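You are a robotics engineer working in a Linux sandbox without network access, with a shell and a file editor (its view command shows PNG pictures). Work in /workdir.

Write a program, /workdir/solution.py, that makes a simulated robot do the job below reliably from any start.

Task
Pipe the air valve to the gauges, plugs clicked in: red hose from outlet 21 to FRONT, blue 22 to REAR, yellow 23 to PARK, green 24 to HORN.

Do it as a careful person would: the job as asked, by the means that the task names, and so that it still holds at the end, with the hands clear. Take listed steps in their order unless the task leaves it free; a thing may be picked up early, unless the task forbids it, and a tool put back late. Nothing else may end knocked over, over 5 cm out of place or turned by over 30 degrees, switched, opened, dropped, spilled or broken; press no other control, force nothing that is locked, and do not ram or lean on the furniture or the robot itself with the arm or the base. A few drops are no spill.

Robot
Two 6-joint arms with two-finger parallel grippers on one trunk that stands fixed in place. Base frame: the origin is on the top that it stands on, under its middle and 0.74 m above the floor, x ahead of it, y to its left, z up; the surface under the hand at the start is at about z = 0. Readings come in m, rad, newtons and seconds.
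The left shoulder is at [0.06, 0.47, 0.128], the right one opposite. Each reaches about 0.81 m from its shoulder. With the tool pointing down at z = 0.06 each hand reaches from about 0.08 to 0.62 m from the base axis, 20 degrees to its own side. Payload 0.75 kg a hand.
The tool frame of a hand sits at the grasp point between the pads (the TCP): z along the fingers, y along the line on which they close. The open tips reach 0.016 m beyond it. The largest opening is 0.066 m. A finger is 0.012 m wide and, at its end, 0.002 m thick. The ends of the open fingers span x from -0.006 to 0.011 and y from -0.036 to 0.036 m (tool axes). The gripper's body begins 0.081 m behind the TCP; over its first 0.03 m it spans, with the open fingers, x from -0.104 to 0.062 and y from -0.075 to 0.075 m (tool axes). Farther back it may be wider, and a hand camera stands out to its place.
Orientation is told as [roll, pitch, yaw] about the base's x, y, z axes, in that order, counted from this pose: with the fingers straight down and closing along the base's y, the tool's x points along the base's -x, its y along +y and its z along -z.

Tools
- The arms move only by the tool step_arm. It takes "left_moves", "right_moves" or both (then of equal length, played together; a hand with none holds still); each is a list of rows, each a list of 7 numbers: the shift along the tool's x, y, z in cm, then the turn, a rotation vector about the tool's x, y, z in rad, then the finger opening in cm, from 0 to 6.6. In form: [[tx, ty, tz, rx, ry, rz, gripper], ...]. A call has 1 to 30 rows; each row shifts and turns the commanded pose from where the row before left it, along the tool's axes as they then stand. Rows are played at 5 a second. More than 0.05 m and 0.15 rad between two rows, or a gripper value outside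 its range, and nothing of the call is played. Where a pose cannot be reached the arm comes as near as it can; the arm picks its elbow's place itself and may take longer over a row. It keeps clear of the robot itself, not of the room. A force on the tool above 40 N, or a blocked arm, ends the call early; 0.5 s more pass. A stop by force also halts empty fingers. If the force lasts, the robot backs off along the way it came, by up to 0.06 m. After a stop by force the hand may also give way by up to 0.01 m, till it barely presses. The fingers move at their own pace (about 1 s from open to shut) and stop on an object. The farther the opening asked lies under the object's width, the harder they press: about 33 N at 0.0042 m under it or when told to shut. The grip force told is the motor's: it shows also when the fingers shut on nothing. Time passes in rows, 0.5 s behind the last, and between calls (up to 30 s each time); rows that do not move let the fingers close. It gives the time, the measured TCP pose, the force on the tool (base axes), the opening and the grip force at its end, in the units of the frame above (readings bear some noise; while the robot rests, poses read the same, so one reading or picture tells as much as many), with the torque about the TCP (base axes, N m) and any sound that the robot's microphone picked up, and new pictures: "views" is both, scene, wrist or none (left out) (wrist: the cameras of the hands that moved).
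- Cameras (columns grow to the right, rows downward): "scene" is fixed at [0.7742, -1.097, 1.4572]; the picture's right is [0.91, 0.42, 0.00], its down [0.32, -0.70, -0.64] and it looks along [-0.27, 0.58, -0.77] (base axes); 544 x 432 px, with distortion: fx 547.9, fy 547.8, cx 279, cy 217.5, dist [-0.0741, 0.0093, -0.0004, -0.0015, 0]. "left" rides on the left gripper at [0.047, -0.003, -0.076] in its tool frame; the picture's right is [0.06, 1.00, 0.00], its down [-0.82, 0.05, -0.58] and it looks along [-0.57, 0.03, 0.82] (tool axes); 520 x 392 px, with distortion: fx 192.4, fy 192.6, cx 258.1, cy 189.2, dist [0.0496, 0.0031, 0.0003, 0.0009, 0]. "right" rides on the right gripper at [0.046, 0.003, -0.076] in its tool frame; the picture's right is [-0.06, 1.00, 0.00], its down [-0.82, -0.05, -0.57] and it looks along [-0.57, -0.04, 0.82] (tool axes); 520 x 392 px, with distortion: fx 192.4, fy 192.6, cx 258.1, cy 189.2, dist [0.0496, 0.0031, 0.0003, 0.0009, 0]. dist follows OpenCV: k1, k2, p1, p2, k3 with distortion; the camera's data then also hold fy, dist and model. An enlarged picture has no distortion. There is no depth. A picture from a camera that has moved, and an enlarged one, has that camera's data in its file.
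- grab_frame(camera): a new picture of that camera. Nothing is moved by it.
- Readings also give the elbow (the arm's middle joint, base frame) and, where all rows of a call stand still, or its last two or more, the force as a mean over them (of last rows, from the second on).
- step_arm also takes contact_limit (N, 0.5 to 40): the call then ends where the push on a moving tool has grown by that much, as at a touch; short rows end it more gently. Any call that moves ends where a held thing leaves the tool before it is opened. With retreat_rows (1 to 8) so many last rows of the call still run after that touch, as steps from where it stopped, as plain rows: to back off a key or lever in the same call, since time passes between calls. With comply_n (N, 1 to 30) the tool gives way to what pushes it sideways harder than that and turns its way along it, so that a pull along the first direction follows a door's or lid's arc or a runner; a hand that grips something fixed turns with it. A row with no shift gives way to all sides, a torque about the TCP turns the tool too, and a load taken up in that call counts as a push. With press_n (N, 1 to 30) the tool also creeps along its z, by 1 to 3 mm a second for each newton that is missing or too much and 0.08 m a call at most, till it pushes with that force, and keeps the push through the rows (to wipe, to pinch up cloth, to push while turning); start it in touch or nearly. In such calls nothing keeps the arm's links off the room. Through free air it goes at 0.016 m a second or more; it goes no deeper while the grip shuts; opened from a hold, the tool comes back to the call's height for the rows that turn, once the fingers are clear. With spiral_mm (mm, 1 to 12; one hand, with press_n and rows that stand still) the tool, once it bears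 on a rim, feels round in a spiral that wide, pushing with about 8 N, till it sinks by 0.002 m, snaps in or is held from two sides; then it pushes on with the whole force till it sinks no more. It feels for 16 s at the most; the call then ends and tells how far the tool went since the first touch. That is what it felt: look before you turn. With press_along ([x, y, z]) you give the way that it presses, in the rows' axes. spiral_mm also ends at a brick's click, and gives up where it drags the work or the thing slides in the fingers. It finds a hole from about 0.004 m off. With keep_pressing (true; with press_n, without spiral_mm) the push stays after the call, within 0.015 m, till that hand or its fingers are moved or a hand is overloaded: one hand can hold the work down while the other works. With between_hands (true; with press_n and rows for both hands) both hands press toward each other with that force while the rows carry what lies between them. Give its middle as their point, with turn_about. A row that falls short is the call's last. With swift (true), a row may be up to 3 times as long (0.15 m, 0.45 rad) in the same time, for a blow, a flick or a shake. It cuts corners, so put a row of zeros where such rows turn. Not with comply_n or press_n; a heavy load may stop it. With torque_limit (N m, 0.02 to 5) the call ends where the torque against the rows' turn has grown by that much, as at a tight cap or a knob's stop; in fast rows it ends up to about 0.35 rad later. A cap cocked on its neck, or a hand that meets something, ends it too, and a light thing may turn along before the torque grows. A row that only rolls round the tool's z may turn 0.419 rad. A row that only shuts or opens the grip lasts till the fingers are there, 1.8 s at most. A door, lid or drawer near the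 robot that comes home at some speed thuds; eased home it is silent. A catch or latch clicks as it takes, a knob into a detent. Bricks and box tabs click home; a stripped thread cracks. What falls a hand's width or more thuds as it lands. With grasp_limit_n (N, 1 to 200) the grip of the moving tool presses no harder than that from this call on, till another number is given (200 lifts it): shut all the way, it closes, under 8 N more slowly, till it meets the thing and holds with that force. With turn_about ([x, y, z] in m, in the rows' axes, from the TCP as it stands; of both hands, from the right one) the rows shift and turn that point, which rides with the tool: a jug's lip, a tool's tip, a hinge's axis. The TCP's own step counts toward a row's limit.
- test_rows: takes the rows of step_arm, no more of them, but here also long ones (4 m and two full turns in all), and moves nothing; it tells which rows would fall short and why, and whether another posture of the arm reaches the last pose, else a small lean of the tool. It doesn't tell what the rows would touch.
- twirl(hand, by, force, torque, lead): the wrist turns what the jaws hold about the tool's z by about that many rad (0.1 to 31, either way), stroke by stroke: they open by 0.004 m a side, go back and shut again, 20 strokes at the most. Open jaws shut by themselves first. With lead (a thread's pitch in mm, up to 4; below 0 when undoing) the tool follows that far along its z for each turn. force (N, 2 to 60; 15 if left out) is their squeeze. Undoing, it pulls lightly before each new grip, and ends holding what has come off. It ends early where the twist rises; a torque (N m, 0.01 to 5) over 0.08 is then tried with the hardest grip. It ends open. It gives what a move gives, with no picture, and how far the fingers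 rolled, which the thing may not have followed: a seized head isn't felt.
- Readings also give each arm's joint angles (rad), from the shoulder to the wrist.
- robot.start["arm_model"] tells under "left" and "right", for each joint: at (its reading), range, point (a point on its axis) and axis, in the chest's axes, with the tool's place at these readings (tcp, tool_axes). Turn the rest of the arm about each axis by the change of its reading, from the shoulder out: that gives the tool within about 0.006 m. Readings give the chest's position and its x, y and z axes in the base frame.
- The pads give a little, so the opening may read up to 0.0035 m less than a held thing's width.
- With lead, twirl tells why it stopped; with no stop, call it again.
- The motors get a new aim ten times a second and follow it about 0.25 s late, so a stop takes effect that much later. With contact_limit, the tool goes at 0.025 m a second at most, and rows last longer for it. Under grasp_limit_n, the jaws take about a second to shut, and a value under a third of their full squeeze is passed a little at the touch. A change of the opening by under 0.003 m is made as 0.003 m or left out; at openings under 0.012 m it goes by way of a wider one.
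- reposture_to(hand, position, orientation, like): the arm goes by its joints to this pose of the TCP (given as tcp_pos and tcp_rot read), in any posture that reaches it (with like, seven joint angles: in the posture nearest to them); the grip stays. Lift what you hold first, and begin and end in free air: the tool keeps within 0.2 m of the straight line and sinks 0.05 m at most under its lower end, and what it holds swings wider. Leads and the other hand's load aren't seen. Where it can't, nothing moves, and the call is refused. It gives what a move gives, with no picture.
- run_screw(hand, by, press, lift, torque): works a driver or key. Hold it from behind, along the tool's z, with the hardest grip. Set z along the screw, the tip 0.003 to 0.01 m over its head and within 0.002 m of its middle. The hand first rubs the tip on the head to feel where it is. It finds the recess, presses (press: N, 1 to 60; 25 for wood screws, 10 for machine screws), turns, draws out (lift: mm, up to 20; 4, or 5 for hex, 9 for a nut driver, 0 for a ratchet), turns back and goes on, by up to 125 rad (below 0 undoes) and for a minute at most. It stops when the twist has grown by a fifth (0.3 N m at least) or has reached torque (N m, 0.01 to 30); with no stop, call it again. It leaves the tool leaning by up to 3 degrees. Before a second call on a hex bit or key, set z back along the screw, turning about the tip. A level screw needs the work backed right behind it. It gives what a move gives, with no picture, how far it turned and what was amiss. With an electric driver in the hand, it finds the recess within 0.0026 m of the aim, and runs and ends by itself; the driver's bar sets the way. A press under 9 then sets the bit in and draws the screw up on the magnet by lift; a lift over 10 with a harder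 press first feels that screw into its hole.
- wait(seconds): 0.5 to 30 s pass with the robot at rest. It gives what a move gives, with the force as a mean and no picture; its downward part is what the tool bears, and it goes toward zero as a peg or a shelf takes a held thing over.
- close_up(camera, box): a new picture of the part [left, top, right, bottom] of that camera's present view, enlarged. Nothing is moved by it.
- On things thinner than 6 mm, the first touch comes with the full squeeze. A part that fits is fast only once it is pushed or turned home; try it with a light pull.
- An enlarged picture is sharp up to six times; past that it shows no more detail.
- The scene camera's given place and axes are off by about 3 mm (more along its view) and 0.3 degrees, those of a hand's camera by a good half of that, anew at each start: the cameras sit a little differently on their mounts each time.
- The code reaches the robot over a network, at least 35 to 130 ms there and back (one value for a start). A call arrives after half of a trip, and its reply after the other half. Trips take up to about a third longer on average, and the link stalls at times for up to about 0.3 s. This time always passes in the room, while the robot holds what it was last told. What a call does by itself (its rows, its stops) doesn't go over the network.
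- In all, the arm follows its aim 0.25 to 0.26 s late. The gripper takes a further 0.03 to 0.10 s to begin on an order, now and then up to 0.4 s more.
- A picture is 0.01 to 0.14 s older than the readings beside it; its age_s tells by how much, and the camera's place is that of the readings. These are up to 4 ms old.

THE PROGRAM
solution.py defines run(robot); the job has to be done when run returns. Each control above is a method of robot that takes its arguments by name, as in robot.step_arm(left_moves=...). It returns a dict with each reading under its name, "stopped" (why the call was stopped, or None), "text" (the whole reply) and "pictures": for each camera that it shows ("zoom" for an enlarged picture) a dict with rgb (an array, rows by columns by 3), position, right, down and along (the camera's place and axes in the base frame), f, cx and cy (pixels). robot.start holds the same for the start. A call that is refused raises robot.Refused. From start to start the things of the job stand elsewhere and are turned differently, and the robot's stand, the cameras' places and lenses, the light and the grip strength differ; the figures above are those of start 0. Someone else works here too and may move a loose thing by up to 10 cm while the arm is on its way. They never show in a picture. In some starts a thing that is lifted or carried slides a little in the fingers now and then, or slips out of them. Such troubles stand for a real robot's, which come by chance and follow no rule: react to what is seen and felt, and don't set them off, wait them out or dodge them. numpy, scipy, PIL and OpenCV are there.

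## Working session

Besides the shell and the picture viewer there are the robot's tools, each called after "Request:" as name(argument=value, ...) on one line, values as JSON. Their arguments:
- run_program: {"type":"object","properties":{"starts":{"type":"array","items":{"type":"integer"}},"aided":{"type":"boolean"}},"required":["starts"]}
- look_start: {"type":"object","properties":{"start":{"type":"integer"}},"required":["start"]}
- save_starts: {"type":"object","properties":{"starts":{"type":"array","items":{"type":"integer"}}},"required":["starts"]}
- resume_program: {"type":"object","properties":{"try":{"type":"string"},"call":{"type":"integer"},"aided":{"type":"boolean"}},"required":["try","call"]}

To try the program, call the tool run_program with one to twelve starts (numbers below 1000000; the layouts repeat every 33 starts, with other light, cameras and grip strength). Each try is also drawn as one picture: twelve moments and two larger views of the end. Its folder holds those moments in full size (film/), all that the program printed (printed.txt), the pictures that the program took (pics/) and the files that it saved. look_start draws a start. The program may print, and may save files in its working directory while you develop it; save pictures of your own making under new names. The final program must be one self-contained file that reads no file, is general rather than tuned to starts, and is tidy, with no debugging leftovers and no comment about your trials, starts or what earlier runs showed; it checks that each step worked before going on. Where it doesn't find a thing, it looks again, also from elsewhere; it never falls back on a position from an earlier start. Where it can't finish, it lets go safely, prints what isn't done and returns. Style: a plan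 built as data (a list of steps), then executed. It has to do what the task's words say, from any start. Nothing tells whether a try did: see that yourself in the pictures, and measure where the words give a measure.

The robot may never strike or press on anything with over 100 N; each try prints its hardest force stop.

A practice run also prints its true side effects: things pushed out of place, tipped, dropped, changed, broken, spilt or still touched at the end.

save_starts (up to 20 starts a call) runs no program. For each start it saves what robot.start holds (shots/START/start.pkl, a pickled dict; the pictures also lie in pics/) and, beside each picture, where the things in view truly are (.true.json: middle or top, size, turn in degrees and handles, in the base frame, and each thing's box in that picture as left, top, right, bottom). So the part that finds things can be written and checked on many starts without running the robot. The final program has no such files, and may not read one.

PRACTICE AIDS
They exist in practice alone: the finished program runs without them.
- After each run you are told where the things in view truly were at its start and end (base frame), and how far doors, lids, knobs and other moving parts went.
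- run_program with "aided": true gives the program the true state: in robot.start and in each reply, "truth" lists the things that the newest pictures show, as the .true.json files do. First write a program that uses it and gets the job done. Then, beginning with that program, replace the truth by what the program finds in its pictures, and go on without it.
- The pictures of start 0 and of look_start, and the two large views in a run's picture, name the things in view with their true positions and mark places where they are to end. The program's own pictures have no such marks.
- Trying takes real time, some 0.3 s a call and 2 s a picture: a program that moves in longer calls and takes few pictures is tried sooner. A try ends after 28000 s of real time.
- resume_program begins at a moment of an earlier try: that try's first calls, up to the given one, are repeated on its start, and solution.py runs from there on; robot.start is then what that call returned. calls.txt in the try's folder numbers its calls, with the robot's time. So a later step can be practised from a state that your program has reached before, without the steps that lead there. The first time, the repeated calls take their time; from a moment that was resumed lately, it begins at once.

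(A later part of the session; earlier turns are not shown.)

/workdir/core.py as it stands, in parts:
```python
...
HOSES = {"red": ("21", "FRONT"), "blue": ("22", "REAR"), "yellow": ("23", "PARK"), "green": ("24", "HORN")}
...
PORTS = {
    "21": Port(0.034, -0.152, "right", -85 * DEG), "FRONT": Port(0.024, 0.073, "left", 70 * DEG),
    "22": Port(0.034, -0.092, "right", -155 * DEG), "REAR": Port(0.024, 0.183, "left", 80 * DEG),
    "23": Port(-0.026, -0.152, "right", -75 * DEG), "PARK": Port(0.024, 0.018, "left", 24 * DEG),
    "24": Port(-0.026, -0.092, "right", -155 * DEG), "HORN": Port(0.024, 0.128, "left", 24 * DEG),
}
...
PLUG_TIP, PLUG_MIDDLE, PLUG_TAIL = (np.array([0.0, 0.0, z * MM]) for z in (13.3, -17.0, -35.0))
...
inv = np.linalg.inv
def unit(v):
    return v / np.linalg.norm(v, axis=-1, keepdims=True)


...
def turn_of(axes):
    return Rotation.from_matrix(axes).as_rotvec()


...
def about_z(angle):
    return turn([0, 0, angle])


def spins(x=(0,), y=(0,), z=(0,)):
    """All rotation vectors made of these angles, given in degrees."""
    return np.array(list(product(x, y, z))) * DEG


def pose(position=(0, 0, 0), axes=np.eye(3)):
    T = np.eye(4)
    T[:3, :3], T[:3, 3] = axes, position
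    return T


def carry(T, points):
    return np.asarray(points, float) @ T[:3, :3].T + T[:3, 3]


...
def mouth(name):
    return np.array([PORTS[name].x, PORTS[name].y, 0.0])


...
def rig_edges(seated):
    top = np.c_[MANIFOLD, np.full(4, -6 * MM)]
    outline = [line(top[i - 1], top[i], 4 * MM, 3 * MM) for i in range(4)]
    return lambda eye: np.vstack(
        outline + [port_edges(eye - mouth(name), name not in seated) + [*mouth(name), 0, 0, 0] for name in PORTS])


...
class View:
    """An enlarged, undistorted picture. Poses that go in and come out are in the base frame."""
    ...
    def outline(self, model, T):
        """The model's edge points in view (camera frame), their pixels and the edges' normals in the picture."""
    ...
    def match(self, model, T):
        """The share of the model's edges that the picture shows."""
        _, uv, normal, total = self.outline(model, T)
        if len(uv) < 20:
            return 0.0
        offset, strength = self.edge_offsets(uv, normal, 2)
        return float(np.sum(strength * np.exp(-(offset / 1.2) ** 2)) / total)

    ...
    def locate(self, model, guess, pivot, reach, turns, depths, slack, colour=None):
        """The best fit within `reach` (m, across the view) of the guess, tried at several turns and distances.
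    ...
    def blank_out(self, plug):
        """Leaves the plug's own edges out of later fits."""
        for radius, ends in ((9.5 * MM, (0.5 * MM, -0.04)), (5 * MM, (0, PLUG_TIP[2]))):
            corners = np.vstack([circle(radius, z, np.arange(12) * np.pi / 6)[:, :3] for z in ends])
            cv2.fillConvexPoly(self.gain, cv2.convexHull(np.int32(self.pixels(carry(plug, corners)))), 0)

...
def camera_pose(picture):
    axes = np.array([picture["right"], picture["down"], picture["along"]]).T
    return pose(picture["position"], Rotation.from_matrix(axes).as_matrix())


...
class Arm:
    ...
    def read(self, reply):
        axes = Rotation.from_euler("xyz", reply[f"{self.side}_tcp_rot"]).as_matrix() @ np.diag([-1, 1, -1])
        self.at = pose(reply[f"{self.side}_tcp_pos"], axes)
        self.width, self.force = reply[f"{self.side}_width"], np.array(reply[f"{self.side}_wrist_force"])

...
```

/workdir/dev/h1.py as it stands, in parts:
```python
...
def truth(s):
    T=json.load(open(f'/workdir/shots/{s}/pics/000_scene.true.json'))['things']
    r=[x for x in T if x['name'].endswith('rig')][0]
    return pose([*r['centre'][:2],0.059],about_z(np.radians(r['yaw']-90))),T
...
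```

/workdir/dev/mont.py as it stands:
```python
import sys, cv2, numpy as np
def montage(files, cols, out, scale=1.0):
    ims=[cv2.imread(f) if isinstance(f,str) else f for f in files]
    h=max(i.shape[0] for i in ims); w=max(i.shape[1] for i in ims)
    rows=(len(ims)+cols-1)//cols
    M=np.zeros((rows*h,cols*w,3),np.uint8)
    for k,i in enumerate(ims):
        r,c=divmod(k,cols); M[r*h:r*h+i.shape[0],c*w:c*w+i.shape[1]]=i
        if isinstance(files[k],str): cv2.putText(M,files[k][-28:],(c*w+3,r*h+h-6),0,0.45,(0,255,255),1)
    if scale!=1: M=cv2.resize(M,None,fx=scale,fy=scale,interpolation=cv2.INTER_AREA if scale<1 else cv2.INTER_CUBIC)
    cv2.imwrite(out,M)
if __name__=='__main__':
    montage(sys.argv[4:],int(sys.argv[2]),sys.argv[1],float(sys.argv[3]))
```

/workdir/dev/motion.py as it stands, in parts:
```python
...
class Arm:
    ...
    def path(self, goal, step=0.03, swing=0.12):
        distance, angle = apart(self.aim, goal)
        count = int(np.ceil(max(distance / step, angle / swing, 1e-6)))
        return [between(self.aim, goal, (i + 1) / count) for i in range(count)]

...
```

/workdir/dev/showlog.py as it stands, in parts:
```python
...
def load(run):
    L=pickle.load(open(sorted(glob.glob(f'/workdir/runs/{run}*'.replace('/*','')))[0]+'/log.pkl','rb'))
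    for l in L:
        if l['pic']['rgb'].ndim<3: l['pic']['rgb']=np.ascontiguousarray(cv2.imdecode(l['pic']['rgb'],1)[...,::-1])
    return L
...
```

```bash
cd /workdir; ls dev; cat dev/ed.py dev/h1.py dev/showlog.py dev/pi.py dev/st.sh dev/tr.sh dev/resume.py dev/x7.py; ls
```

```text
a1.py
ba.py
ba2.py
base.py
c1.py
c2.py
c3.py
c4.py
c5.py
c6.py
c7.py
coarse.py
dims.py
draw.py
e1.py
e2.py
e3.py
e4.py
e5.py
e6.py
e7.py
e8.py
ed.py
h1.py
harness.py
inj.py
kin.py
mk019.py
mont.py
motion.py
pi.py
resume.py
s1.py
s2.py
s3.py
s4.py
s5.py
s6.py
s7.py
s8.py
s9.py
seats.py
showlog.py
st.sh
t1.py
t2.py
t3.py
t4.py
tr.sh
vis.py
x1.py
x2.py
x3.py
x4.py
x5.py
x6.py
x7.py
x8.py
def sub(path,a,b,n=1):
    s=open(path).read(); assert s.count(a)>=1,(path,a[:60]); open(path,'w').write(s.replace(a,b) if n==0 else s.replace(a,b,n))
def between(path,a,b,new):
    s=open(path).read(); i=s.index(a); j=s.index(b,i); open(path,'w').write(s[:i]+new+s[j:])
V,A,J,H=('/workdir/src/'+n+'.py' for n in ('2_vision','3_arms','4_job','1_head'))
import sys,pickle,json,time; sys.path.insert(0,'/workdir/dev')
exec(''.join(open(f'/workdir/src/{n}.py').read() for n in ('1_head','2_vision','3_arms','4_job')))
np.set_printoptions(precision=2,suppress=True,linewidth=180)
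def truth(s):
    T=json.load(open(f'/workdir/shots/{s}/pics/000_scene.true.json'))['things']
    r=[x for x in T if x['name'].endswith('rig')][0]
    return pose([*r['centre'][:2],0.059],about_z(np.radians(r['yaw']-90))),T
def undist(p):
    K=np.array([[p['f'],0,p['cx']],[0,p['fy'],p['cy']],[0,0,1]]);K2=K.copy();K2[1,1]=p['f']
    return dict(p,rgb=cv2.undistort(p['rgb'],K,np.array(p['dist']),None,K2))
if __name__=='__main__':
    for name,port in PORTS.items():
        for h,out in ((0,0),(0.06,0.05),(0.24,0.05)):
            Q=[]
            for s in range(33):
                W,_=truth(s);R=W[:3,:3]@tool_axes(port.heading,GRIP_LEAN-np.pi/2)
                p=carry(W,mouth(name)+about_z(port.heading)@[out,0,h-0.012])
                Q.append(inverse(port.side,placed(R,np.array([0.026,0,0.031]),p)))
            print(name,h,np.min(Q,0),np.max(Q,0))
    for s in range(33):
        st=pickle.load(open(f'/workdir/shots/{s}/start.pkl','rb'));W,_=truth(s);o=[]
        for side in SIDES:
            t=time.time();v=View(undist(st['pictures'][side]));M=v.manifold()
            o.append(None if M is None else np.r_[(carry(M,[.03,.1,0])-carry(W,[.03,.1,0]))[:2]*1000,np.degrees(turn_of((M@inv(W))[:3,:3])[2])].round())
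        print(s,o,round(time.time()-t,2),end=' | ' if s%2==0 else '\n')
import sys,pickle,glob; sys.path.insert(0,'/workdir/dev')
from mont import *
def load(run):
    L=pickle.load(open(sorted(glob.glob(f'/workdir/runs/{run}*'.replace('/*','')))[0]+'/log.pkl','rb'))
    for l in L:
        if l['pic']['rgb'].ndim<3: l['pic']['rgb']=np.ascontiguousarray(cv2.imdecode(l['pic']['rgb'],1)[...,::-1])
    return L
def render(l,label,fit=True):
    im=np.ascontiguousarray(l['pic']['rgb'][...,::-1])
    for n,f in enumerate(l.get("fits",[])[-1:]):
        if fit:
            for p in f[3]: cv2.circle(im,tuple(int(x*16) for x in p),9,(0,255,0) if f[0]=='plug' else (255,255,0),-1,cv2.LINE_AA,4)
        cv2.putText(im,f'{f[0]} {f[2]:.2f}',(3+110*n,385),0,0.6,(0,255,255),2)
    cv2.putText(im,f"{label} {l['cam'][0]} {l['tag']}",(3,16),0,0.55,(255,0,255),2)
    return im
if __name__=='__main__':
    # usage: showlog.py cols scale RUN:idx RUN:idx ...
    ims=[]
    for a in sys.argv[3:]:
        run,idx=a.split(':');L=load(run);idx=range(len(L)) if idx=='all' else eval(idx)
        for i in ([idx] if isinstance(idx,int) else idx):
            if i<len(L): ims.append(render(L[i],f'{run[-3:]}/{i%len(L)}'))
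    montage(ims,int(sys.argv[1]),'/workdir/view/a.png',float(sys.argv[2]))
# pi.py cols scale RUN:t0:t1[:filter] ... -> montage of pictures in time ranges
import sys; sys.path.insert(0,'/workdir/dev')
from showlog import *
ims=[]
for a in sys.argv[3:]:
    run,t0,t1,*f=a.split(':');L=load(run+'/')
    for i,l in enumerate(L):
        if float(t0)<=l['t']<=float(t1) and (not f or eval(f[0])):
            if l['fits']: l['fits']=[max(l['fits'],key=lambda f:f[2])] if l['tag'].startswith('find') else l['fits']
            ims.append(render(l,f"{run.split('start')[1]}/{i} {l['t']:.0f}s"))
print(len(ims));montage(ims[:40],int(sys.argv[1]),'/workdir/view/a.png',float(sys.argv[2]))
#!/bin/sh
# st.sh RUN t0 t1 : steps, found plugs, troubles only
awk -v a=$2 -v b=$3 '$1+0>=a && $1+0<=b' /workdir/runs/$1/trace.txt | grep "STEP \(take\|shift\|lay_out\|bring\)\|found\|TROUBLE\|thud" | sed -E "s/array//g; s/[()]//g; s/([0-9]{2})\.[0-9]?/\1/g; s/ +/ /g; s/(\.[0-9]{2})[0-9]+/\1/g; s/ call [0-9]+//" | cut -c1-150
#!/bin/sh
# tr.sh RUN t0 t1 [grep -v pattern]
awk -v a=$2 -v b=$3 '$1+0>=a && $1+0<=b' /workdir/runs/$1*/trace.txt | grep -v "${4:-zzzz}" | cut -c1-190
# usage: resume.py RUN CALL [script.py]  -> builds solution.py for resume_program
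import sys,pickle,glob,base64,subprocess
run,call=sys.argv[1],int(sys.argv[2])
S=pickle.load(open(glob.glob(f'/workdir/runs/{run}*')[0]+'/state.pkl','rb'))
st=dict(S[max(k for k in S if k!='pictures' and k<=call)],pictures=S['pictures'])
print(st['step'],st['seated'])
body=open(sys.argv[3]).read() if len(sys.argv)>3 else ''
open('/tmp/extra.py','w').write(f"import base64\n_S['resume']=_pk.loads(base64.b64decode({base64.b64encode(pickle.dumps(st))!r}))\n_S['calls']={call}\n"+body)
subprocess.run(['/workdir/build.sh','/tmp/extra.py'])
def _shot(R,job,tag,colour):
    _S['step']=tag
    sc = R.start['pictures']['scene']; c = carry(inv(camera_pose(sc)), job.rig[:3, 3] + [0.10, 0, 0.10]); c = c[:2] / c[2] * sc['f'] + [sc['cx'], sc['cy']]
    x, y = np.clip(c - [130, 103], 0, [544 - 260, 432 - 206])
    R.close_up(camera='scene', box=[int(x), int(y), int(x) + 260, int(y) + 206])
    _p('TRUTH',tag,[(t['name'][-4:],carry(inv(job.rig),t['centre'])*1000) for t in _S.get('truth') or [] if t['name'].startswith(colour)])
def tilted(arm,rig,x,y,z,lean):
    return rig@pose((x,y*SIDES[arm.side],z),tool_axes(SIDES[arm.side]*np.pi/2,lean*DEG))
def _run(R):
    job=_restore(R);arm=job.arms['right'];free=job.arms['left'];free.held=None
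    for a in job.arms.values(): a.aim=a.at
    _shot(R,job,'slipped','green')
    free.opening=3.0
    for _ in range(2):
        try: job.move({free:[free.lifted(0.05),job.home(free)]})
        except Trouble: pass
    _shot(R,job,'free away','green')
    def top(z,lean):
        y=next(y for y in np.arange(0.05,0.6,0.01) if reaches(arm.side,tilted(arm,job.rig,0.15,y,z,lean)))
        return y,tilted(arm,job.rig,0.15,y,z,lean)
    for z,lean in ((0.30,-25),(0.34,-25),(0.38,-25),(0.34,-35)):
        y,T=top(z,lean);job.move({arm:[T]},step=0.02);job.play({arm:[arm.aim]*8});_shot(R,job,f'{y:.2f} {z} {lean}','green')
    for s in (0.25,0.5,0.75,1):
        a=s*np.pi/2
        T=tilted(arm,job.rig,0.15,y+0.22*np.sin(a),-0.015+0.355*(1-s),-35+73*s);job.move({arm:[T]},step=0.02);_shot(R,job,f'lay {s}','green')
build.sh
core.py
dev
pics
runs
shots
solution.py
src
start0
view
```

```bash
cd /workdir && ls runs && cat dev/c3.py && dev/tr.sh 036_start7 40 110 "moved\|plug q" | head -70
```

```text
003_start0
004_start5
004_start7
005_start8
006_start8
007_start8
008_start8
009_start8
010_start8
011_start8
012_start8
013_start8
014_start8
015_start8
016_start8
017_start8
018_start8
019_start5
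019_start8
020_start8
021_start8
022_start8
023_start0
023_start10
023_start7
023_start8
024_start0
025_start0
026_start8
027_start8
028_start0
028_start10
028_start13
028_start5
028_start7
028_start8
029_start13
030_start13
031_start10
031_start13
031_start14
031_start2
031_start24
031_start5
031_start7
031_start8
032_start5
033_start5
034_start5
035_start24
036_start14
036_start19
036_start2
036_start24
036_start27
036_start7
from h1 import *
from showlog import load
import itertools
order=[n for p in HOSES.values() for n in p]
def cases():
    for run in ['028_start0','028_start5','028_start7','028_start8','028_start13']:
        for i,l in enumerate(load(run)):
            w=l['tag'].split()
            f=[f for f in l['fits'] if f[0]=='rig']
            if w[0]=='seat' and f and f[0][6]>0.02 and l['fits'][0][0]=='plug':
                v=View(l['pic']);v.blank_out(l['fits'][0][1]);yield run,i,v,w[1],set(order[:order.index(w[1])]),f[0]
def grid(*axes): return [np.array(t)*DEG for t in itertools.product(*axes)]
def old(v,name,seated,g): return v.rig(PORTS[name].side,seated,g,mouth(name),0.03)
def new(v,name,seated,g):
    model=rig_edges(PORTS[name].side,seated);m=mouth(name)
    T,q=v.locate(model,g,m,0.035,grid([0],[0],[0,-3,3,-6,6]),np.arange(0.84,1.17,0.04),0.1)
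    T,q=v.locate(model,T,m,0.008,grid([0,-3,3,-6,6],[0,-3,3,-6,6],[0,-3,3]),(1,),0.1)
    return v.locate(model,T,m,0.004,grid([0],[0],[0]),(1,.96,.98,1.02,1.04),0.1)
def single(v,name,seated,g):
    model=rig_edges(PORTS[name].side,seated);m=mouth(name)
    P,q=v.locate(port_edges,g@pose(m),np.zeros(3),0.035,grid([0],[0],[0]),np.arange(0.8,1.21,0.04),0.02)
    near=[n for n in PORTS if np.linalg.norm(carry(g,mouth(n))-P[:3,3])<0.05 and n not in seated] or [name]
    return max((v.locate(model,P@pose(-mouth(n)),mouth(n),0.002,grid(*[[0,-3,3,-6,6]]*3),(1,),0.1) for n in near),key=lambda f:f[1])
if __name__=='__main__':
    rng=np.random.default_rng(0);fs=[eval(a) for a in sys.argv[1:]];tot={f:[0,0,0,0] for f in fs}
    for run,i,v,name,seated,f in cases():
        ref,q=single(v,name,seated,f[1]);pm=v.match(port_edges,ref@pose(mouth(name)))
        if pm<0.5: print(run,i,name,'skip',round(q,2),round(pm,2));continue
        out=[]
        for k in range(2):
            hand=carry(v.camera,[0,-.05,.09]);g=pose(unit(rng.normal(size=3))*0.02)@placed(turn(unit(rng.normal(size=3))*7*DEG),hand,hand)@ref
            for fn in fs:
                t=time.time();T,qq=fn(v,name,seated,g);e=np.linalg.norm(carry(T,mouth(name))-carry(ref,mouth(name)));ok=v.match(port_edges,T@pose(mouth(name)))>0.4
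                c=0 if ok and e<0.008 else 1 if not ok else 2;tot[fn][c]+=1;tot[fn][3]+=time.time()-t;out.append('+.X'[c])
            out.append(' ')
        print(run,i,name,round(q,2),round(pm,2),''.join(out),flush=True)
    print({f.__name__:v for f,v in tot.items()})
48   settled [ 0.3 -0.6  0.4] 0.2
53   held [18.5 -1.9 21.1] 52.1 off [-1.9 -2.7 -1.3] w 0.0151 TRUE z 0.019 tilt 91
53   gripped left z 0.0318 F [ 3.8 -5.5  9.5]
53 STEP bring ['21', 'FRONT'] call 33
63 STEP enter 21 call 35
63   held [18.8 -0.9 22.1] 55.7 off [-1.  -0.3 -1.8] w 0.0151 TRUE z 0.141 tilt 2
65     pic 18 rig q 0.29 d [-1.1  7.   4.4] rot [ 1.3 -2.4  0.3]
65     pic 18 rig q 0.29 d [-0. -0.  0.] rot [-0. -0. -0.]
65     pic 18 rig q 0.29 d [ 0. -0.  0.] rot [ 0. -0. -0.]
65     port match 0.86
65   sight 21 tip [  7.1 -65.6  57.6] axis [-1.5 -0.7]
69     pic 19 rig q 0.34 d [ 2.1 -0.3 -0.2] rot [-0.  -0.1 -0.2]
69     port match 0.89
69   sight 21 tip [ 0.1 -0.2 26.2] axis [0.7 0.6]
76   settled [-0.2  0.9  0.8] 0.3
76   held [18.8 -0.9 22.2] 56.0 off [-0.9 -0.1 -1.8] w 0.0151 TRUE z 0.09 tilt 3
76     pic 22 rig q 0.29 d [-0.7  0.1  0.1] rot [ 0.1 -0.  -0. ]
76     port match 0.85
76   sight 21 tip [0.7 1.3 7.9] axis [0.2 0. ]
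83   feel 5 0.008 tip [-0.2 -1.  -2.9] F [0.7 1.3 0.3] w 0.0151 call 47
87   rock 8 4 tip [-0.4 -0.5 -6.9] F [1.  0.6 5.4] w 0.0151 call 48
87   held [18.3 -1.  22.5] 55.5 off [-0.9  0.2 -1.6] w 0.0151 TRUE z 0.076 tilt 1
87 STEP enter FRONT call 50
87   held [18.4 -2.  21.7] 53.0 off [-1.9 -1.8 -1.5] w 0.0151 TRUE z 0.158 tilt 7
90     pic 27 rig q 0.34 d [ -8.   11.2 -22. ] rot [ 5.7 -2.9 -7.1]
90     pic 27 rig q 0.47 d [-0.2  4.  -1.3] rot [-1.1 -0.3  0.2]
90     pic 27 rig q 0.47 d [-0. -0. -0.] rot [ 0.  0. -0.]
90     port match 0.60
90   sight FRONT tip [27.3 48.8 77.8] axis [-2.5 -4.6]
94     pic 28 rig q 0.19 d [-0.2  2.1  8.8] rot [-0.2  0.  -0.4]
94     port match 0.36
94   sight FRONT FAILED
96     pic 29 rig q 0.30 d [ -7.6  21.3 -16.6] rot [ 6.3 -3.2 -8.3]
96     pic 29 rig q 0.40 d [-3.2 -6.8 -6. ] rot [-1.7  0.   0.9]
96     pic 29 rig q 0.40 d [-0. -0. -0.] rot [-0. -0.  0.]
96     port match 0.79
96   sight FRONT tip [28.1 47.7 55.6] axis [-2.9 -4. ]
100     pic 30 rig q 0.21 d [ 2.3  4.7 11.7] rot [-0.3  0.  -0.2]
100     port match 0.21
100   sight FRONT FAILED
102     pic 31 rig q 0.30 d [ -6.7   7.5 -22.2] rot [ 4.7 -1.  -6.9]
102     pic 31 rig q 0.39 d [0.1 6.6 1.1] rot [-0.5 -2.3 -0. ]
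102     pic 31 rig q 0.39 d [ 0. -0. -0.] rot [-0. -0. -0.]
102     port match 0.00
102   sight FRONT FAILED
105     pic 32 rig q 0.32 d [ -7.3  11.6 -26.8] rot [ 5.3 -0.6 -6.7]
105     pic 32 rig q 0.45 d [0.1 6.3 0.9] rot [-0.6 -2.4 -0. ]
105     pic 32 rig q 0.45 d [0.  0.1 0. ] rot [ 0.  0. -0.]
105     port match 0.54
105   sight FRONT tip [32.2 66.3 97.3] axis [-2.9 -4.8]
109     pic 33 rig q 0.18 d [-1.1 -1.4 -0.7] rot [ 0.   0.  -0.3]
109     port match 0.12
109   sight FRONT FAILED
109 TROUBLE port FRONT is not seen
109 STEP lay_back  call 66
```

```bash
cd /workdir && python dev/showlog.py 3 0.9 "036_start7:range(28,34)"
```

```text
(no output)
```

View /workdir/view/a.png

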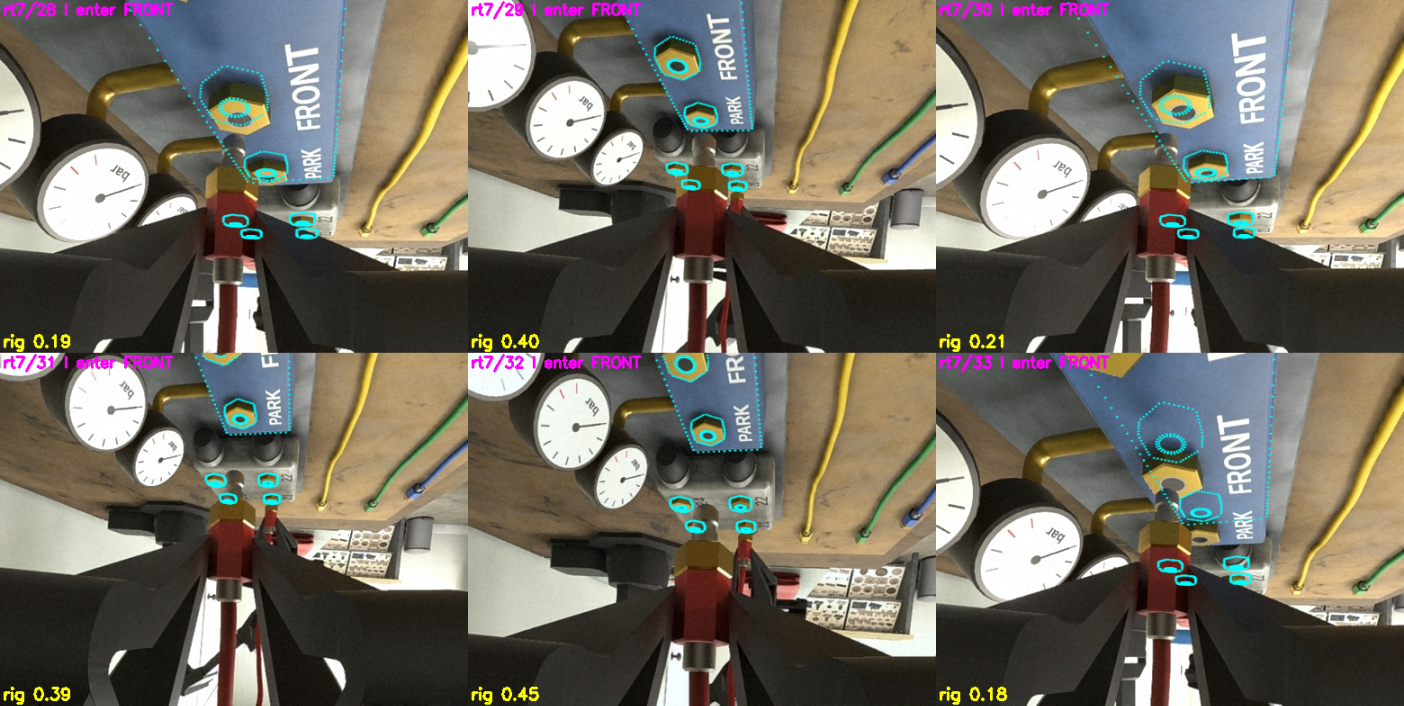

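```bash
cd /workdir && cat > dev/c8.py <<'EOF'
from h1 import *
from showlog import load
import glob,os,re
order=[n for p in HOSES.values() for n in p]
def cases(runs):
    for run in runs:
        L=load(run+'/');held=None
        for i,l in enumerate(L):
            w=l['tag'].split()
            if l['fits'] and l['fits'][-1][0]=='plug': held=inv(camera_pose(l['pic']))@l['fits'][-1][1]
            f=[f for f in l['fits'] if f[0]=='rig']
            if w and w[0] in('seat','enter') and f and held is not None:
                name=w[-1];k=order.index(name)
                yield run,i,l,name,set(order[:k-k%2]),f,held
if __name__=='__main__':
    runs=[os.path.basename(p) for p in sorted(glob.glob('/workdir/runs/03[16]_*'))]
    C=[]
    for run,i,l,name,seated,f,held in cases(runs):
        v=View(l['pic']);v.blank_out(v.camera@held)
        kind='wide' if f[0][6]>0.02 else 'mid' if f[0][6]>0.008 else 'near'
        pm=v.match(port_edges,f[-1][1]@pose(mouth(name)))
        C.append(dict(run=run,i=i,name=name,seated=seated,kind=kind,guess=f[0][4],fit=f[-1][1],pm=pm,held=held,pic=dict(l['pic'],rgb=cv2.imencode('.jpg',l['pic']['rgb'],[1,98])[1])))
    pickle.dump(C,open('/tmp/ports.pkl','wb'))
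    for kind in('wide','mid','near'):
        c=[x for x in C if x['kind']==kind];pm=np.array([x['pm'] for x in c])
        d=np.array([np.linalg.norm(carry(x['fit'],mouth(x['name']))-carry(x['guess'],mouth(x['name']))) for x in c])*1000
        print(kind,len(c),'pm pct',np.percentile(pm,[0,5,10,25,50,90]),'d',np.percentile(d,[50,75,90,100]))
        print('   low:',[(x['run'][2:].replace('_start','s'),x['i'],x['name'],round(x['pm'],2)) for x in c if x['pm']<0.55])
EOF
cd dev && python c8.py
```

```text
wide 105 pm pct [0.   0.   0.1  0.41 0.71 0.84] d [11.82 26.25 31.46 57.82]
   low: [('1s10', 64, '22', 0.32), ('1s10', 137, '24', 0.26), ('1s13', 64, '22', 0.15), ('1s13', 125, '24', 0.06), ('1s13', 126, '24', 0.42), ('1s14', 36, '21', 0.0), ('1s14', 75, '22', 0.46), ('1s5', 57, 'REAR', 0.49), ('1s7', 18, '21', 0.12), ('1s7', 19, '21', 0.16), ('1s7', 20, '21', 0.14), ('1s7', 21, '21', 0.18), ('1s7', 40, '21', 0.12), ('1s7', 41, '21', 0.08), ('1s7', 42, '21', 0.06), ('1s7', 43, '21', 0.18), ('1s7', 70, '21', 0.13), ('1s7', 71, '21', 0.19), ('1s7', 72, '21', 0.07), ('1s7', 73, '21', 0.16), ('1s7', 101, 'FRONT', 0.0), ('1s7', 104, 'FRONT', 0.0), ('1s8', 39, 'FRONT', 0.41), ('6s7', 31, 'FRONT', 0.0), ('6s7', 32, 'FRONT', 0.51), ('6s7', 66, 'FRONT', 0.47), ('6s7', 228, 'FRONT', 0.39), ('6s7', 232, 'FRONT', 0.0), ('6s7', 233, 'FRONT', 0.0), ('6s7', 262, 'FRONT', 0.37), ('6s7', 265, 'FRONT', 0.0), ('6s7', 266, 'FRONT', 0.26)]
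mid 80 pm pct [0.15 0.26 0.35 0.68 0.82 0.87] d [ 2.66  3.82  8.62 14.11]
   low: [('1s7', 103, 'FRONT', 0.26), ('1s7', 106, 'FRONT', 0.27), ('6s7', 28, 'FRONT', 0.36), ('6s7', 30, 'FRONT', 0.22), ('6s7', 33, 'FRONT', 0.15), ('6s7', 63, 'FRONT', 0.3), ('6s7', 65, 'FRONT', 0.34), ('6s7', 229, 'FRONT', 0.26), ('6s7', 231, 'FRONT', 0.22), ('6s7', 264, 'FRONT', 0.35)]
near 70 pm pct [0.52 0.59 0.63 0.69 0.78 0.84] d [0.81 1.   1.17 1.88]
   low: [('1s10', 39, 'FRONT', 0.52)]
```

```bash
cd /workdir && python dev/showlog.py 4 0.7 "031_start10/:[64,137]" "031_start13/:[64,125,126]" "031_start14/:[36,75]" "031_start5/:57" "031_start8/:39" "031_start7/:[101,104]" "036_start7/:228"
```

```text
(no output)
```

View /workdir/view/a.png

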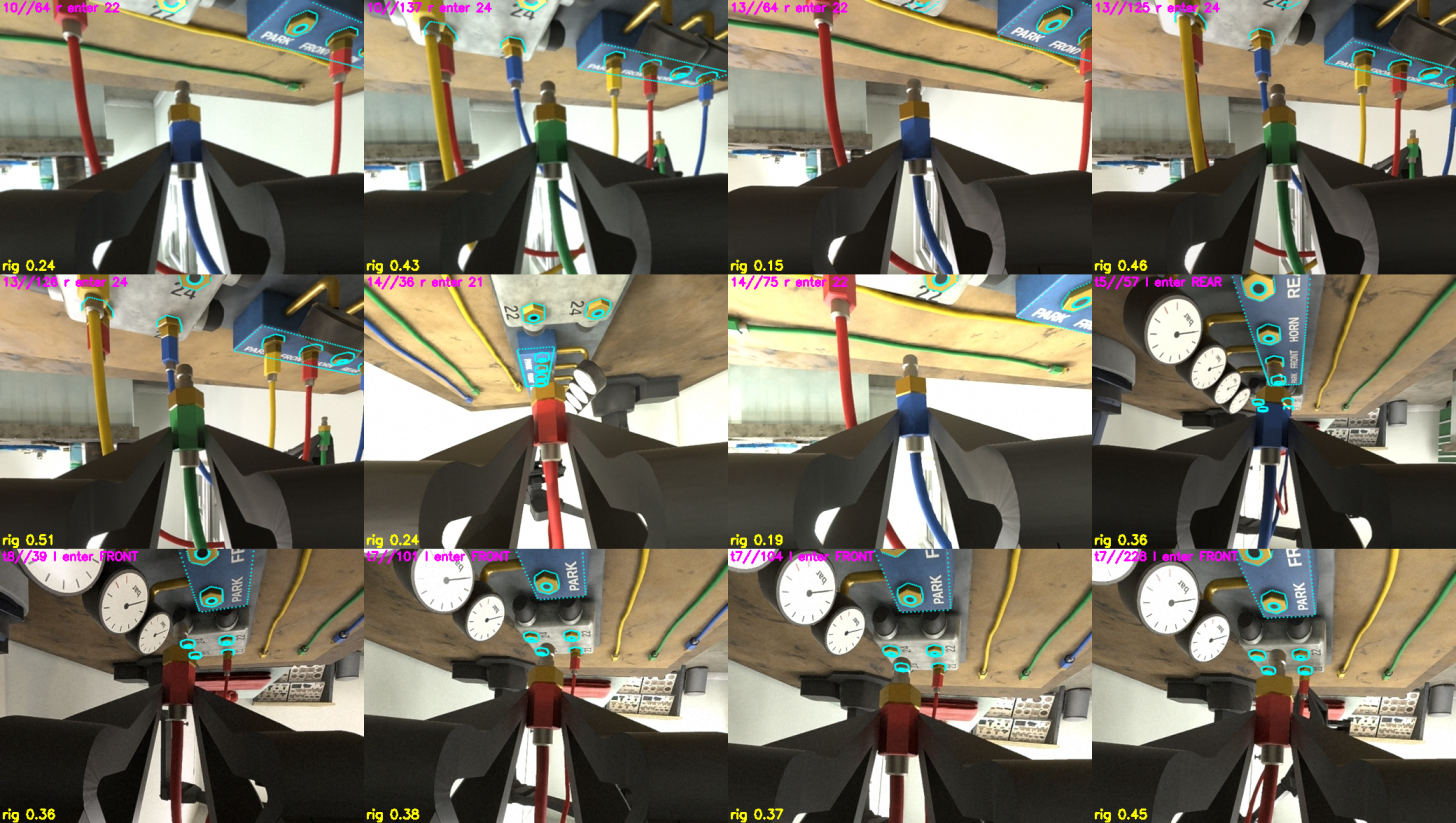

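```bash
cd /workdir/dev && cat > c9.py <<'EOF'
from h1 import *
C=pickle.load(open('/tmp/ports.pkl','rb'))
mount_t=np.array([0.047,0,-0.076])
out=[]
for a,b in zip(C,C[1:]):
    if a['kind']=='wide' and b['kind']=='mid' and a['run']==b['run'] and a['pm']>0.4:
        s=int(a['run'].split('start')[1]);W,_=truth(s)
        m=mouth(a['name']);Rerr=a['fit'][:3,:3]@W[:3,:3].T
        Rs=a['fit'][:3,:3]@a['guess'][:3,:3].T
        ha,hb=(carry(camera_pose(x['pic'])@x['held'],PLUG_MIDDLE) for x in(a,b))
        v=View(dict(b['pic'],rgb=cv2.imdecode(b['pic']['rgb'],1)));v.blank_out(v.camera@b['held'])
        P,q=v.locate(port_edges,b['guess']@pose(m),np.zeros(3),0.025,spins(),np.linspace(.8,1.25,12),0.005)
        d=P[:3,3]-carry(a['fit'],m);pred=(np.eye(3)-Rs)@(hb-ha)
        out.append((np.linalg.norm(d),np.linalg.norm(d-pred),q))
        if np.linalg.norm(d)>0.005 or q<0.6: print(a['run'],b['i'],a['name'],'err',np.degrees(turn_of(Rerr)).round(1),'vs survey',np.degrees(turn_of(Rs)).round(1),'d',(d*1000).round(),'pred',(pred*1000).round(),round(q,2))
out=np.array(out);print(np.percentile(out[:,:2]*1000,[50,75,90,100],axis=0).T, out[:,2].min())
EOF
python c9.py
```

```text
031_start10 36 FRONT err [ 3.   3.7 -1.9] vs survey [ 3.   3.6 -0.1] d [ 4. -1.  5.] pred [ 3. -3.  0.] 0.67
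031_start7 103 FRONT err [ 4.6 -3.2 -4.1] vs survey [ 4.6 -3.1 -5.4] d [-1. -6.  9.] pred [ 0. -8.  5.] 0.77
031_start7 106 FRONT err [ 4.5 -3.2 -4.3] vs survey [ 4.5 -3.2 -5.5] d [ 0. -6.  7.] pred [ 0. -7.  5.] 0.79
036_start14 131 21 err [-2.2 -3.  -0.8] vs survey [-2.2 -3.  -0.5] d [-4.  2.  3.] pred [-3.  2.  1.] 0.87
036_start14 252 22 err [2.1 0.5 4.5] vs survey [2.1 0.5 4.8] d [-1. -5. -3.] pred [ 3. -4. -1.] 0.86
036_start7 28 FRONT err [ 4.5 -3.3 -4.1] vs survey [ 4.6 -3.2 -6.9] d [-1. -6.  7.] pred [ 1. -8.  4.] 0.75
036_start7 30 FRONT err [ 4.5 -3.4 -4.5] vs survey [ 4.5 -3.3 -7.3] d [ 2. -5.  7.] pred [ 2. -7.  5.] 0.76
036_start7 33 FRONT err [ 4.8 -3.2 -3.8] vs survey [ 4.8 -3.  -6.6] d [-2. -8. 10.] pred [  1. -11.   6.] 0.61
036_start7 63 FRONT err [ 4.6 -3.1 -4. ] vs survey [ 4.6 -3.1 -5.7] d [-2. -6.  8.] pred [-0. -8.  5.] 0.73
036_start7 65 FRONT err [ 4.5 -3.2 -4.5] vs survey [ 4.6 -3.1 -6.1] d [ 2. -6.  7.] pred [ 2. -7.  5.] 0.79
036_start7 67 FRONT err [ 4.3 -3.4 -4.1] vs survey [ 4.3 -3.3 -5.8] d [-2. -4.  5.] pred [-1. -6.  3.] 0.83
036_start7 231 FRONT err [ 4.6 -3.1 -4.3] vs survey [ 4.7 -3.  -6. ] d [ 2. -5.  7.] pred [ 2. -7.  5.] 0.75
036_start7 264 FRONT err [ 4.6 -3.2 -4.2] vs survey [ 4.6 -3.1 -6.3] d [ 1. -5.  8.] pred [ 1. -8.  5.] 0.76
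[[ 2.81  3.93  8.97 13.07]
 [ 2.06  2.78  3.69  5.94]] 0.6090432687840913
```

```bash
cd /workdir/dev && cat > c10.py <<'EOF'
from h1 import *
C=pickle.load(open('/tmp/ports.pkl','rb'))
o=[]
for a in C:
    if a['kind']=='wide' and a['pm']<0.55:
        v=View(dict(a['pic'],rgb=cv2.imdecode(a['pic']['rgb'],1)));v.blank_out(v.camera@a['held'])
        q=v.match(rig_edges(a['seated']),a['fit']);_,uv,_,tot=v.outline(rig_edges(a['seated']),a['fit'])
        o.append(f"{a['run'][2:]}/{a['i']} q{q:.2f} vis{q*tot/len(uv):.2f}")
print(' | '.join(o))
rng=np.random.default_rng(0)
def old(v,s,g,m): return v.locate(rig_edges(s),g,m,0.012,spins(),np.linspace(.94,1.06,7),0.005)[0]
def wide(v,s,g,m): return v.locate(rig_edges(s),g,m,0.015,spins(),np.linspace(.86,1.14,15),0.005)[0]
def single(v,s,g,m):
    P,q=v.locate(port_edges,g@pose(m),np.zeros(3),0.018,spins(),np.linspace(.84,1.16,9),0.005)
    return v.locate(rig_edges(s),P@pose(-m),m,0.002,spins(),(1,.98,1.02),0.005)[0]
def only(v,s,g,m):
    P,q=v.locate(port_edges,g@pose(m),np.zeros(3),0.018,spins(),np.linspace(.84,1.16,9),0.005)
    return P@pose(-m)
R={f:[] for f in(old,wide,single,only)}
for a in C:
    if a['kind']=='mid':
        v=View(dict(a['pic'],rgb=cv2.imdecode(a['pic']['rgb'],1)));v.blank_out(v.camera@a['held']);m=mouth(a['name'])
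        ref=only(v,a['seated'],a['guess'],m)
        for k in range(2):
            g=pose(unit(rng.normal(size=3))*0.012)@ref
            for f in R:
                T=f(v,a['seated'],g,m);R[f].append((v.match(port_edges,T@pose(m)),1000*np.linalg.norm(carry(T,m)-carry(ref,m))))
for f,r in R.items():
    r=np.array(r);print(f.__name__,'pm',np.percentile(r[:,0],[0,2,5,10,50]),'dist',np.percentile(r[:,1],[50,90,98,100]))
EOF
python c10.py
```

```text
1_start10/64 q0.23 vis0.70 | 1_start10/137 q0.45 vis0.55 | 1_start13/64 q0.15 vis0.58 | 1_start13/125 q0.44 vis0.62 | 1_start13/126 q0.50 vis0.66 | 1_start14/36 q0.23 vis0.29 | 1_start14/75 q0.18 vis0.85 | 1_start5/57 q0.31 vis0.33 | 1_start7/18 q0.29 vis0.29 | 1_start7/19 q0.25 vis0.26 | 1_start7/20 q0.25 vis0.25 | 1_start7/21 q0.33 vis0.33 | 1_start7/40 q0.30 vis0.31 | 1_start7/41 q0.28 vis0.28 | 1_start7/42 q0.30 vis0.30 | 1_start7/43 q0.28 vis0.28 | 1_start7/70 q0.29 vis0.29 | 1_start7/71 q0.32 vis0.32 | 1_start7/72 q0.30 vis0.30 | 1_start7/73 q0.32 vis0.32 | 1_start7/101 q0.36 vis0.61 | 1_start7/104 q0.36 vis0.59 | 1_start8/39 q0.36 vis0.54 | 6_start7/31 q0.38 vis0.61 | 6_start7/32 q0.43 vis0.64 | 6_start7/66 q0.38 vis0.57 | 6_start7/228 q0.44 vis0.67 | 6_start7/232 q0.35 vis0.58 | 6_start7/233 q0.39 vis0.64 | 6_start7/262 q0.42 vis0.65 | 6_start7/265 q0.35 vis0.58 | 6_start7/266 q0.40 vis0.63
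old pm [0.   0.07 0.08 0.17 0.67] dist [ 1.21 14.45 37.18 50.32]
wide pm [0.   0.04 0.08 0.18 0.68] dist [ 1.03 18.46 39.73 74.87]
single pm [0.49 0.55 0.61 0.65 0.82] dist [0.69 1.95 2.58 3.05]
only pm [0.61 0.63 0.67 0.68 0.83] dist [0.04 0.11 0.21 0.23]
```

```bash
cd /workdir/dev && cat > c11.py <<'EOF'
from h1 import *
import re
C=pickle.load(open('/tmp/ports.pkl','rb'))
def only(v,s,g,m):
    P,q=v.locate(port_edges,g@pose(m),np.zeros(3),0.006,spins(),np.linspace(.92,1.08,9),0.005)
    return P@pose(-m),q
E=[]
for a in C:
    if a['kind']=='near':
        t=open(f"/workdir/runs/{a['run']}/trace.txt").read().split('\n')
        k=next(j for j,l in enumerate(t) if f"pic {a['i']} rig" in l)
        L=[l for l in t[k:k+8] if ' feel ' in l or ' rock ' in l][:2]
        if len(L)<2 or 'rock' not in L[1]: continue
        f,r=(np.array(re.search(r'tip \[([^\]]*)\]',l).group(1).split(),float) for l in L)
        if r[2]>-5.5: print('not in',a['run'],a['i'],f,r);continue
        v=View(dict(a['pic'],rgb=cv2.imdecode(a['pic']['rgb'],1)));v.blank_out(v.camera@a['held']);m=mouth(a['name'])
        T,q=only(v,a['seated'],a['guess'],m);d=(inv(a['fit']@pose(m))@T@pose(m))[:3,3]*1000
        H=about_z(PORTS[a['name']].heading)[:2,:2]
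        E.append(np.r_[(f[:2]+r[:2])@H,(f[:2]+r[:2]-d[:2])@H,r[2],r[2]-d[2],q])
E=np.array(E);print(len(E),'mean',E.mean(0),'std',E.std(0),'max',np.abs(E).max(0),'minq',E[:,-1].min())
EOF
python c11.py
```

```text
not in 031_start10 39 [-0.5  1.3 -2.1] [-0.1  0.4 -4.5]
not in 031_start10 78 [-0.9 -1.3 -1.7] [ 0.2  0.4 -3.5]
not in 031_start10 151 [-0.3 -0.1 -1.6] [-0.1 -0.4 -4.2]
not in 031_start13 78 [-0.2 -0.3 -2.3] [ 0.8  2.4 -4.7]
not in 031_start14 88 [-1.1  1.2 -1.4] [ 0.6  0.8 -3.8]
not in 031_start2 123 [ 0.5 -1.6 -2.9] [-0.3  0.2 -5.4]
not in 031_start5 106 [ 0.7 -2.6 -2.5] [ 0.7 -1.2 -5.2]
not in 031_start8 106 [ 0.2 -2.5 -1.7] [ 0.1 -1.1 -3.9]
not in 036_start14 264 [-0.8  2.2 -2.1] [-0.1  1.4 -5.4]
not in 036_start19 31 [-1.  -0.3  1.4] [ 0.8 -1.3  1.1]
not in 036_start2 271 [-1.7  3.8  1.6] [-0.1  0.4 -0.1]
not in 036_start24 78 [ 0.8  1.8 -1.5] [ 0.2  0.5 -4.8]
55 mean [ 2.29  0.04  1.96  0.04 -6.63 -6.84  0.78] std [1.02 1.1  1.07 1.09 0.67 0.7  0.06] max [3.99 3.75 4.41 3.74 8.8  9.04 0.87] minq 0.6178273442163862
```

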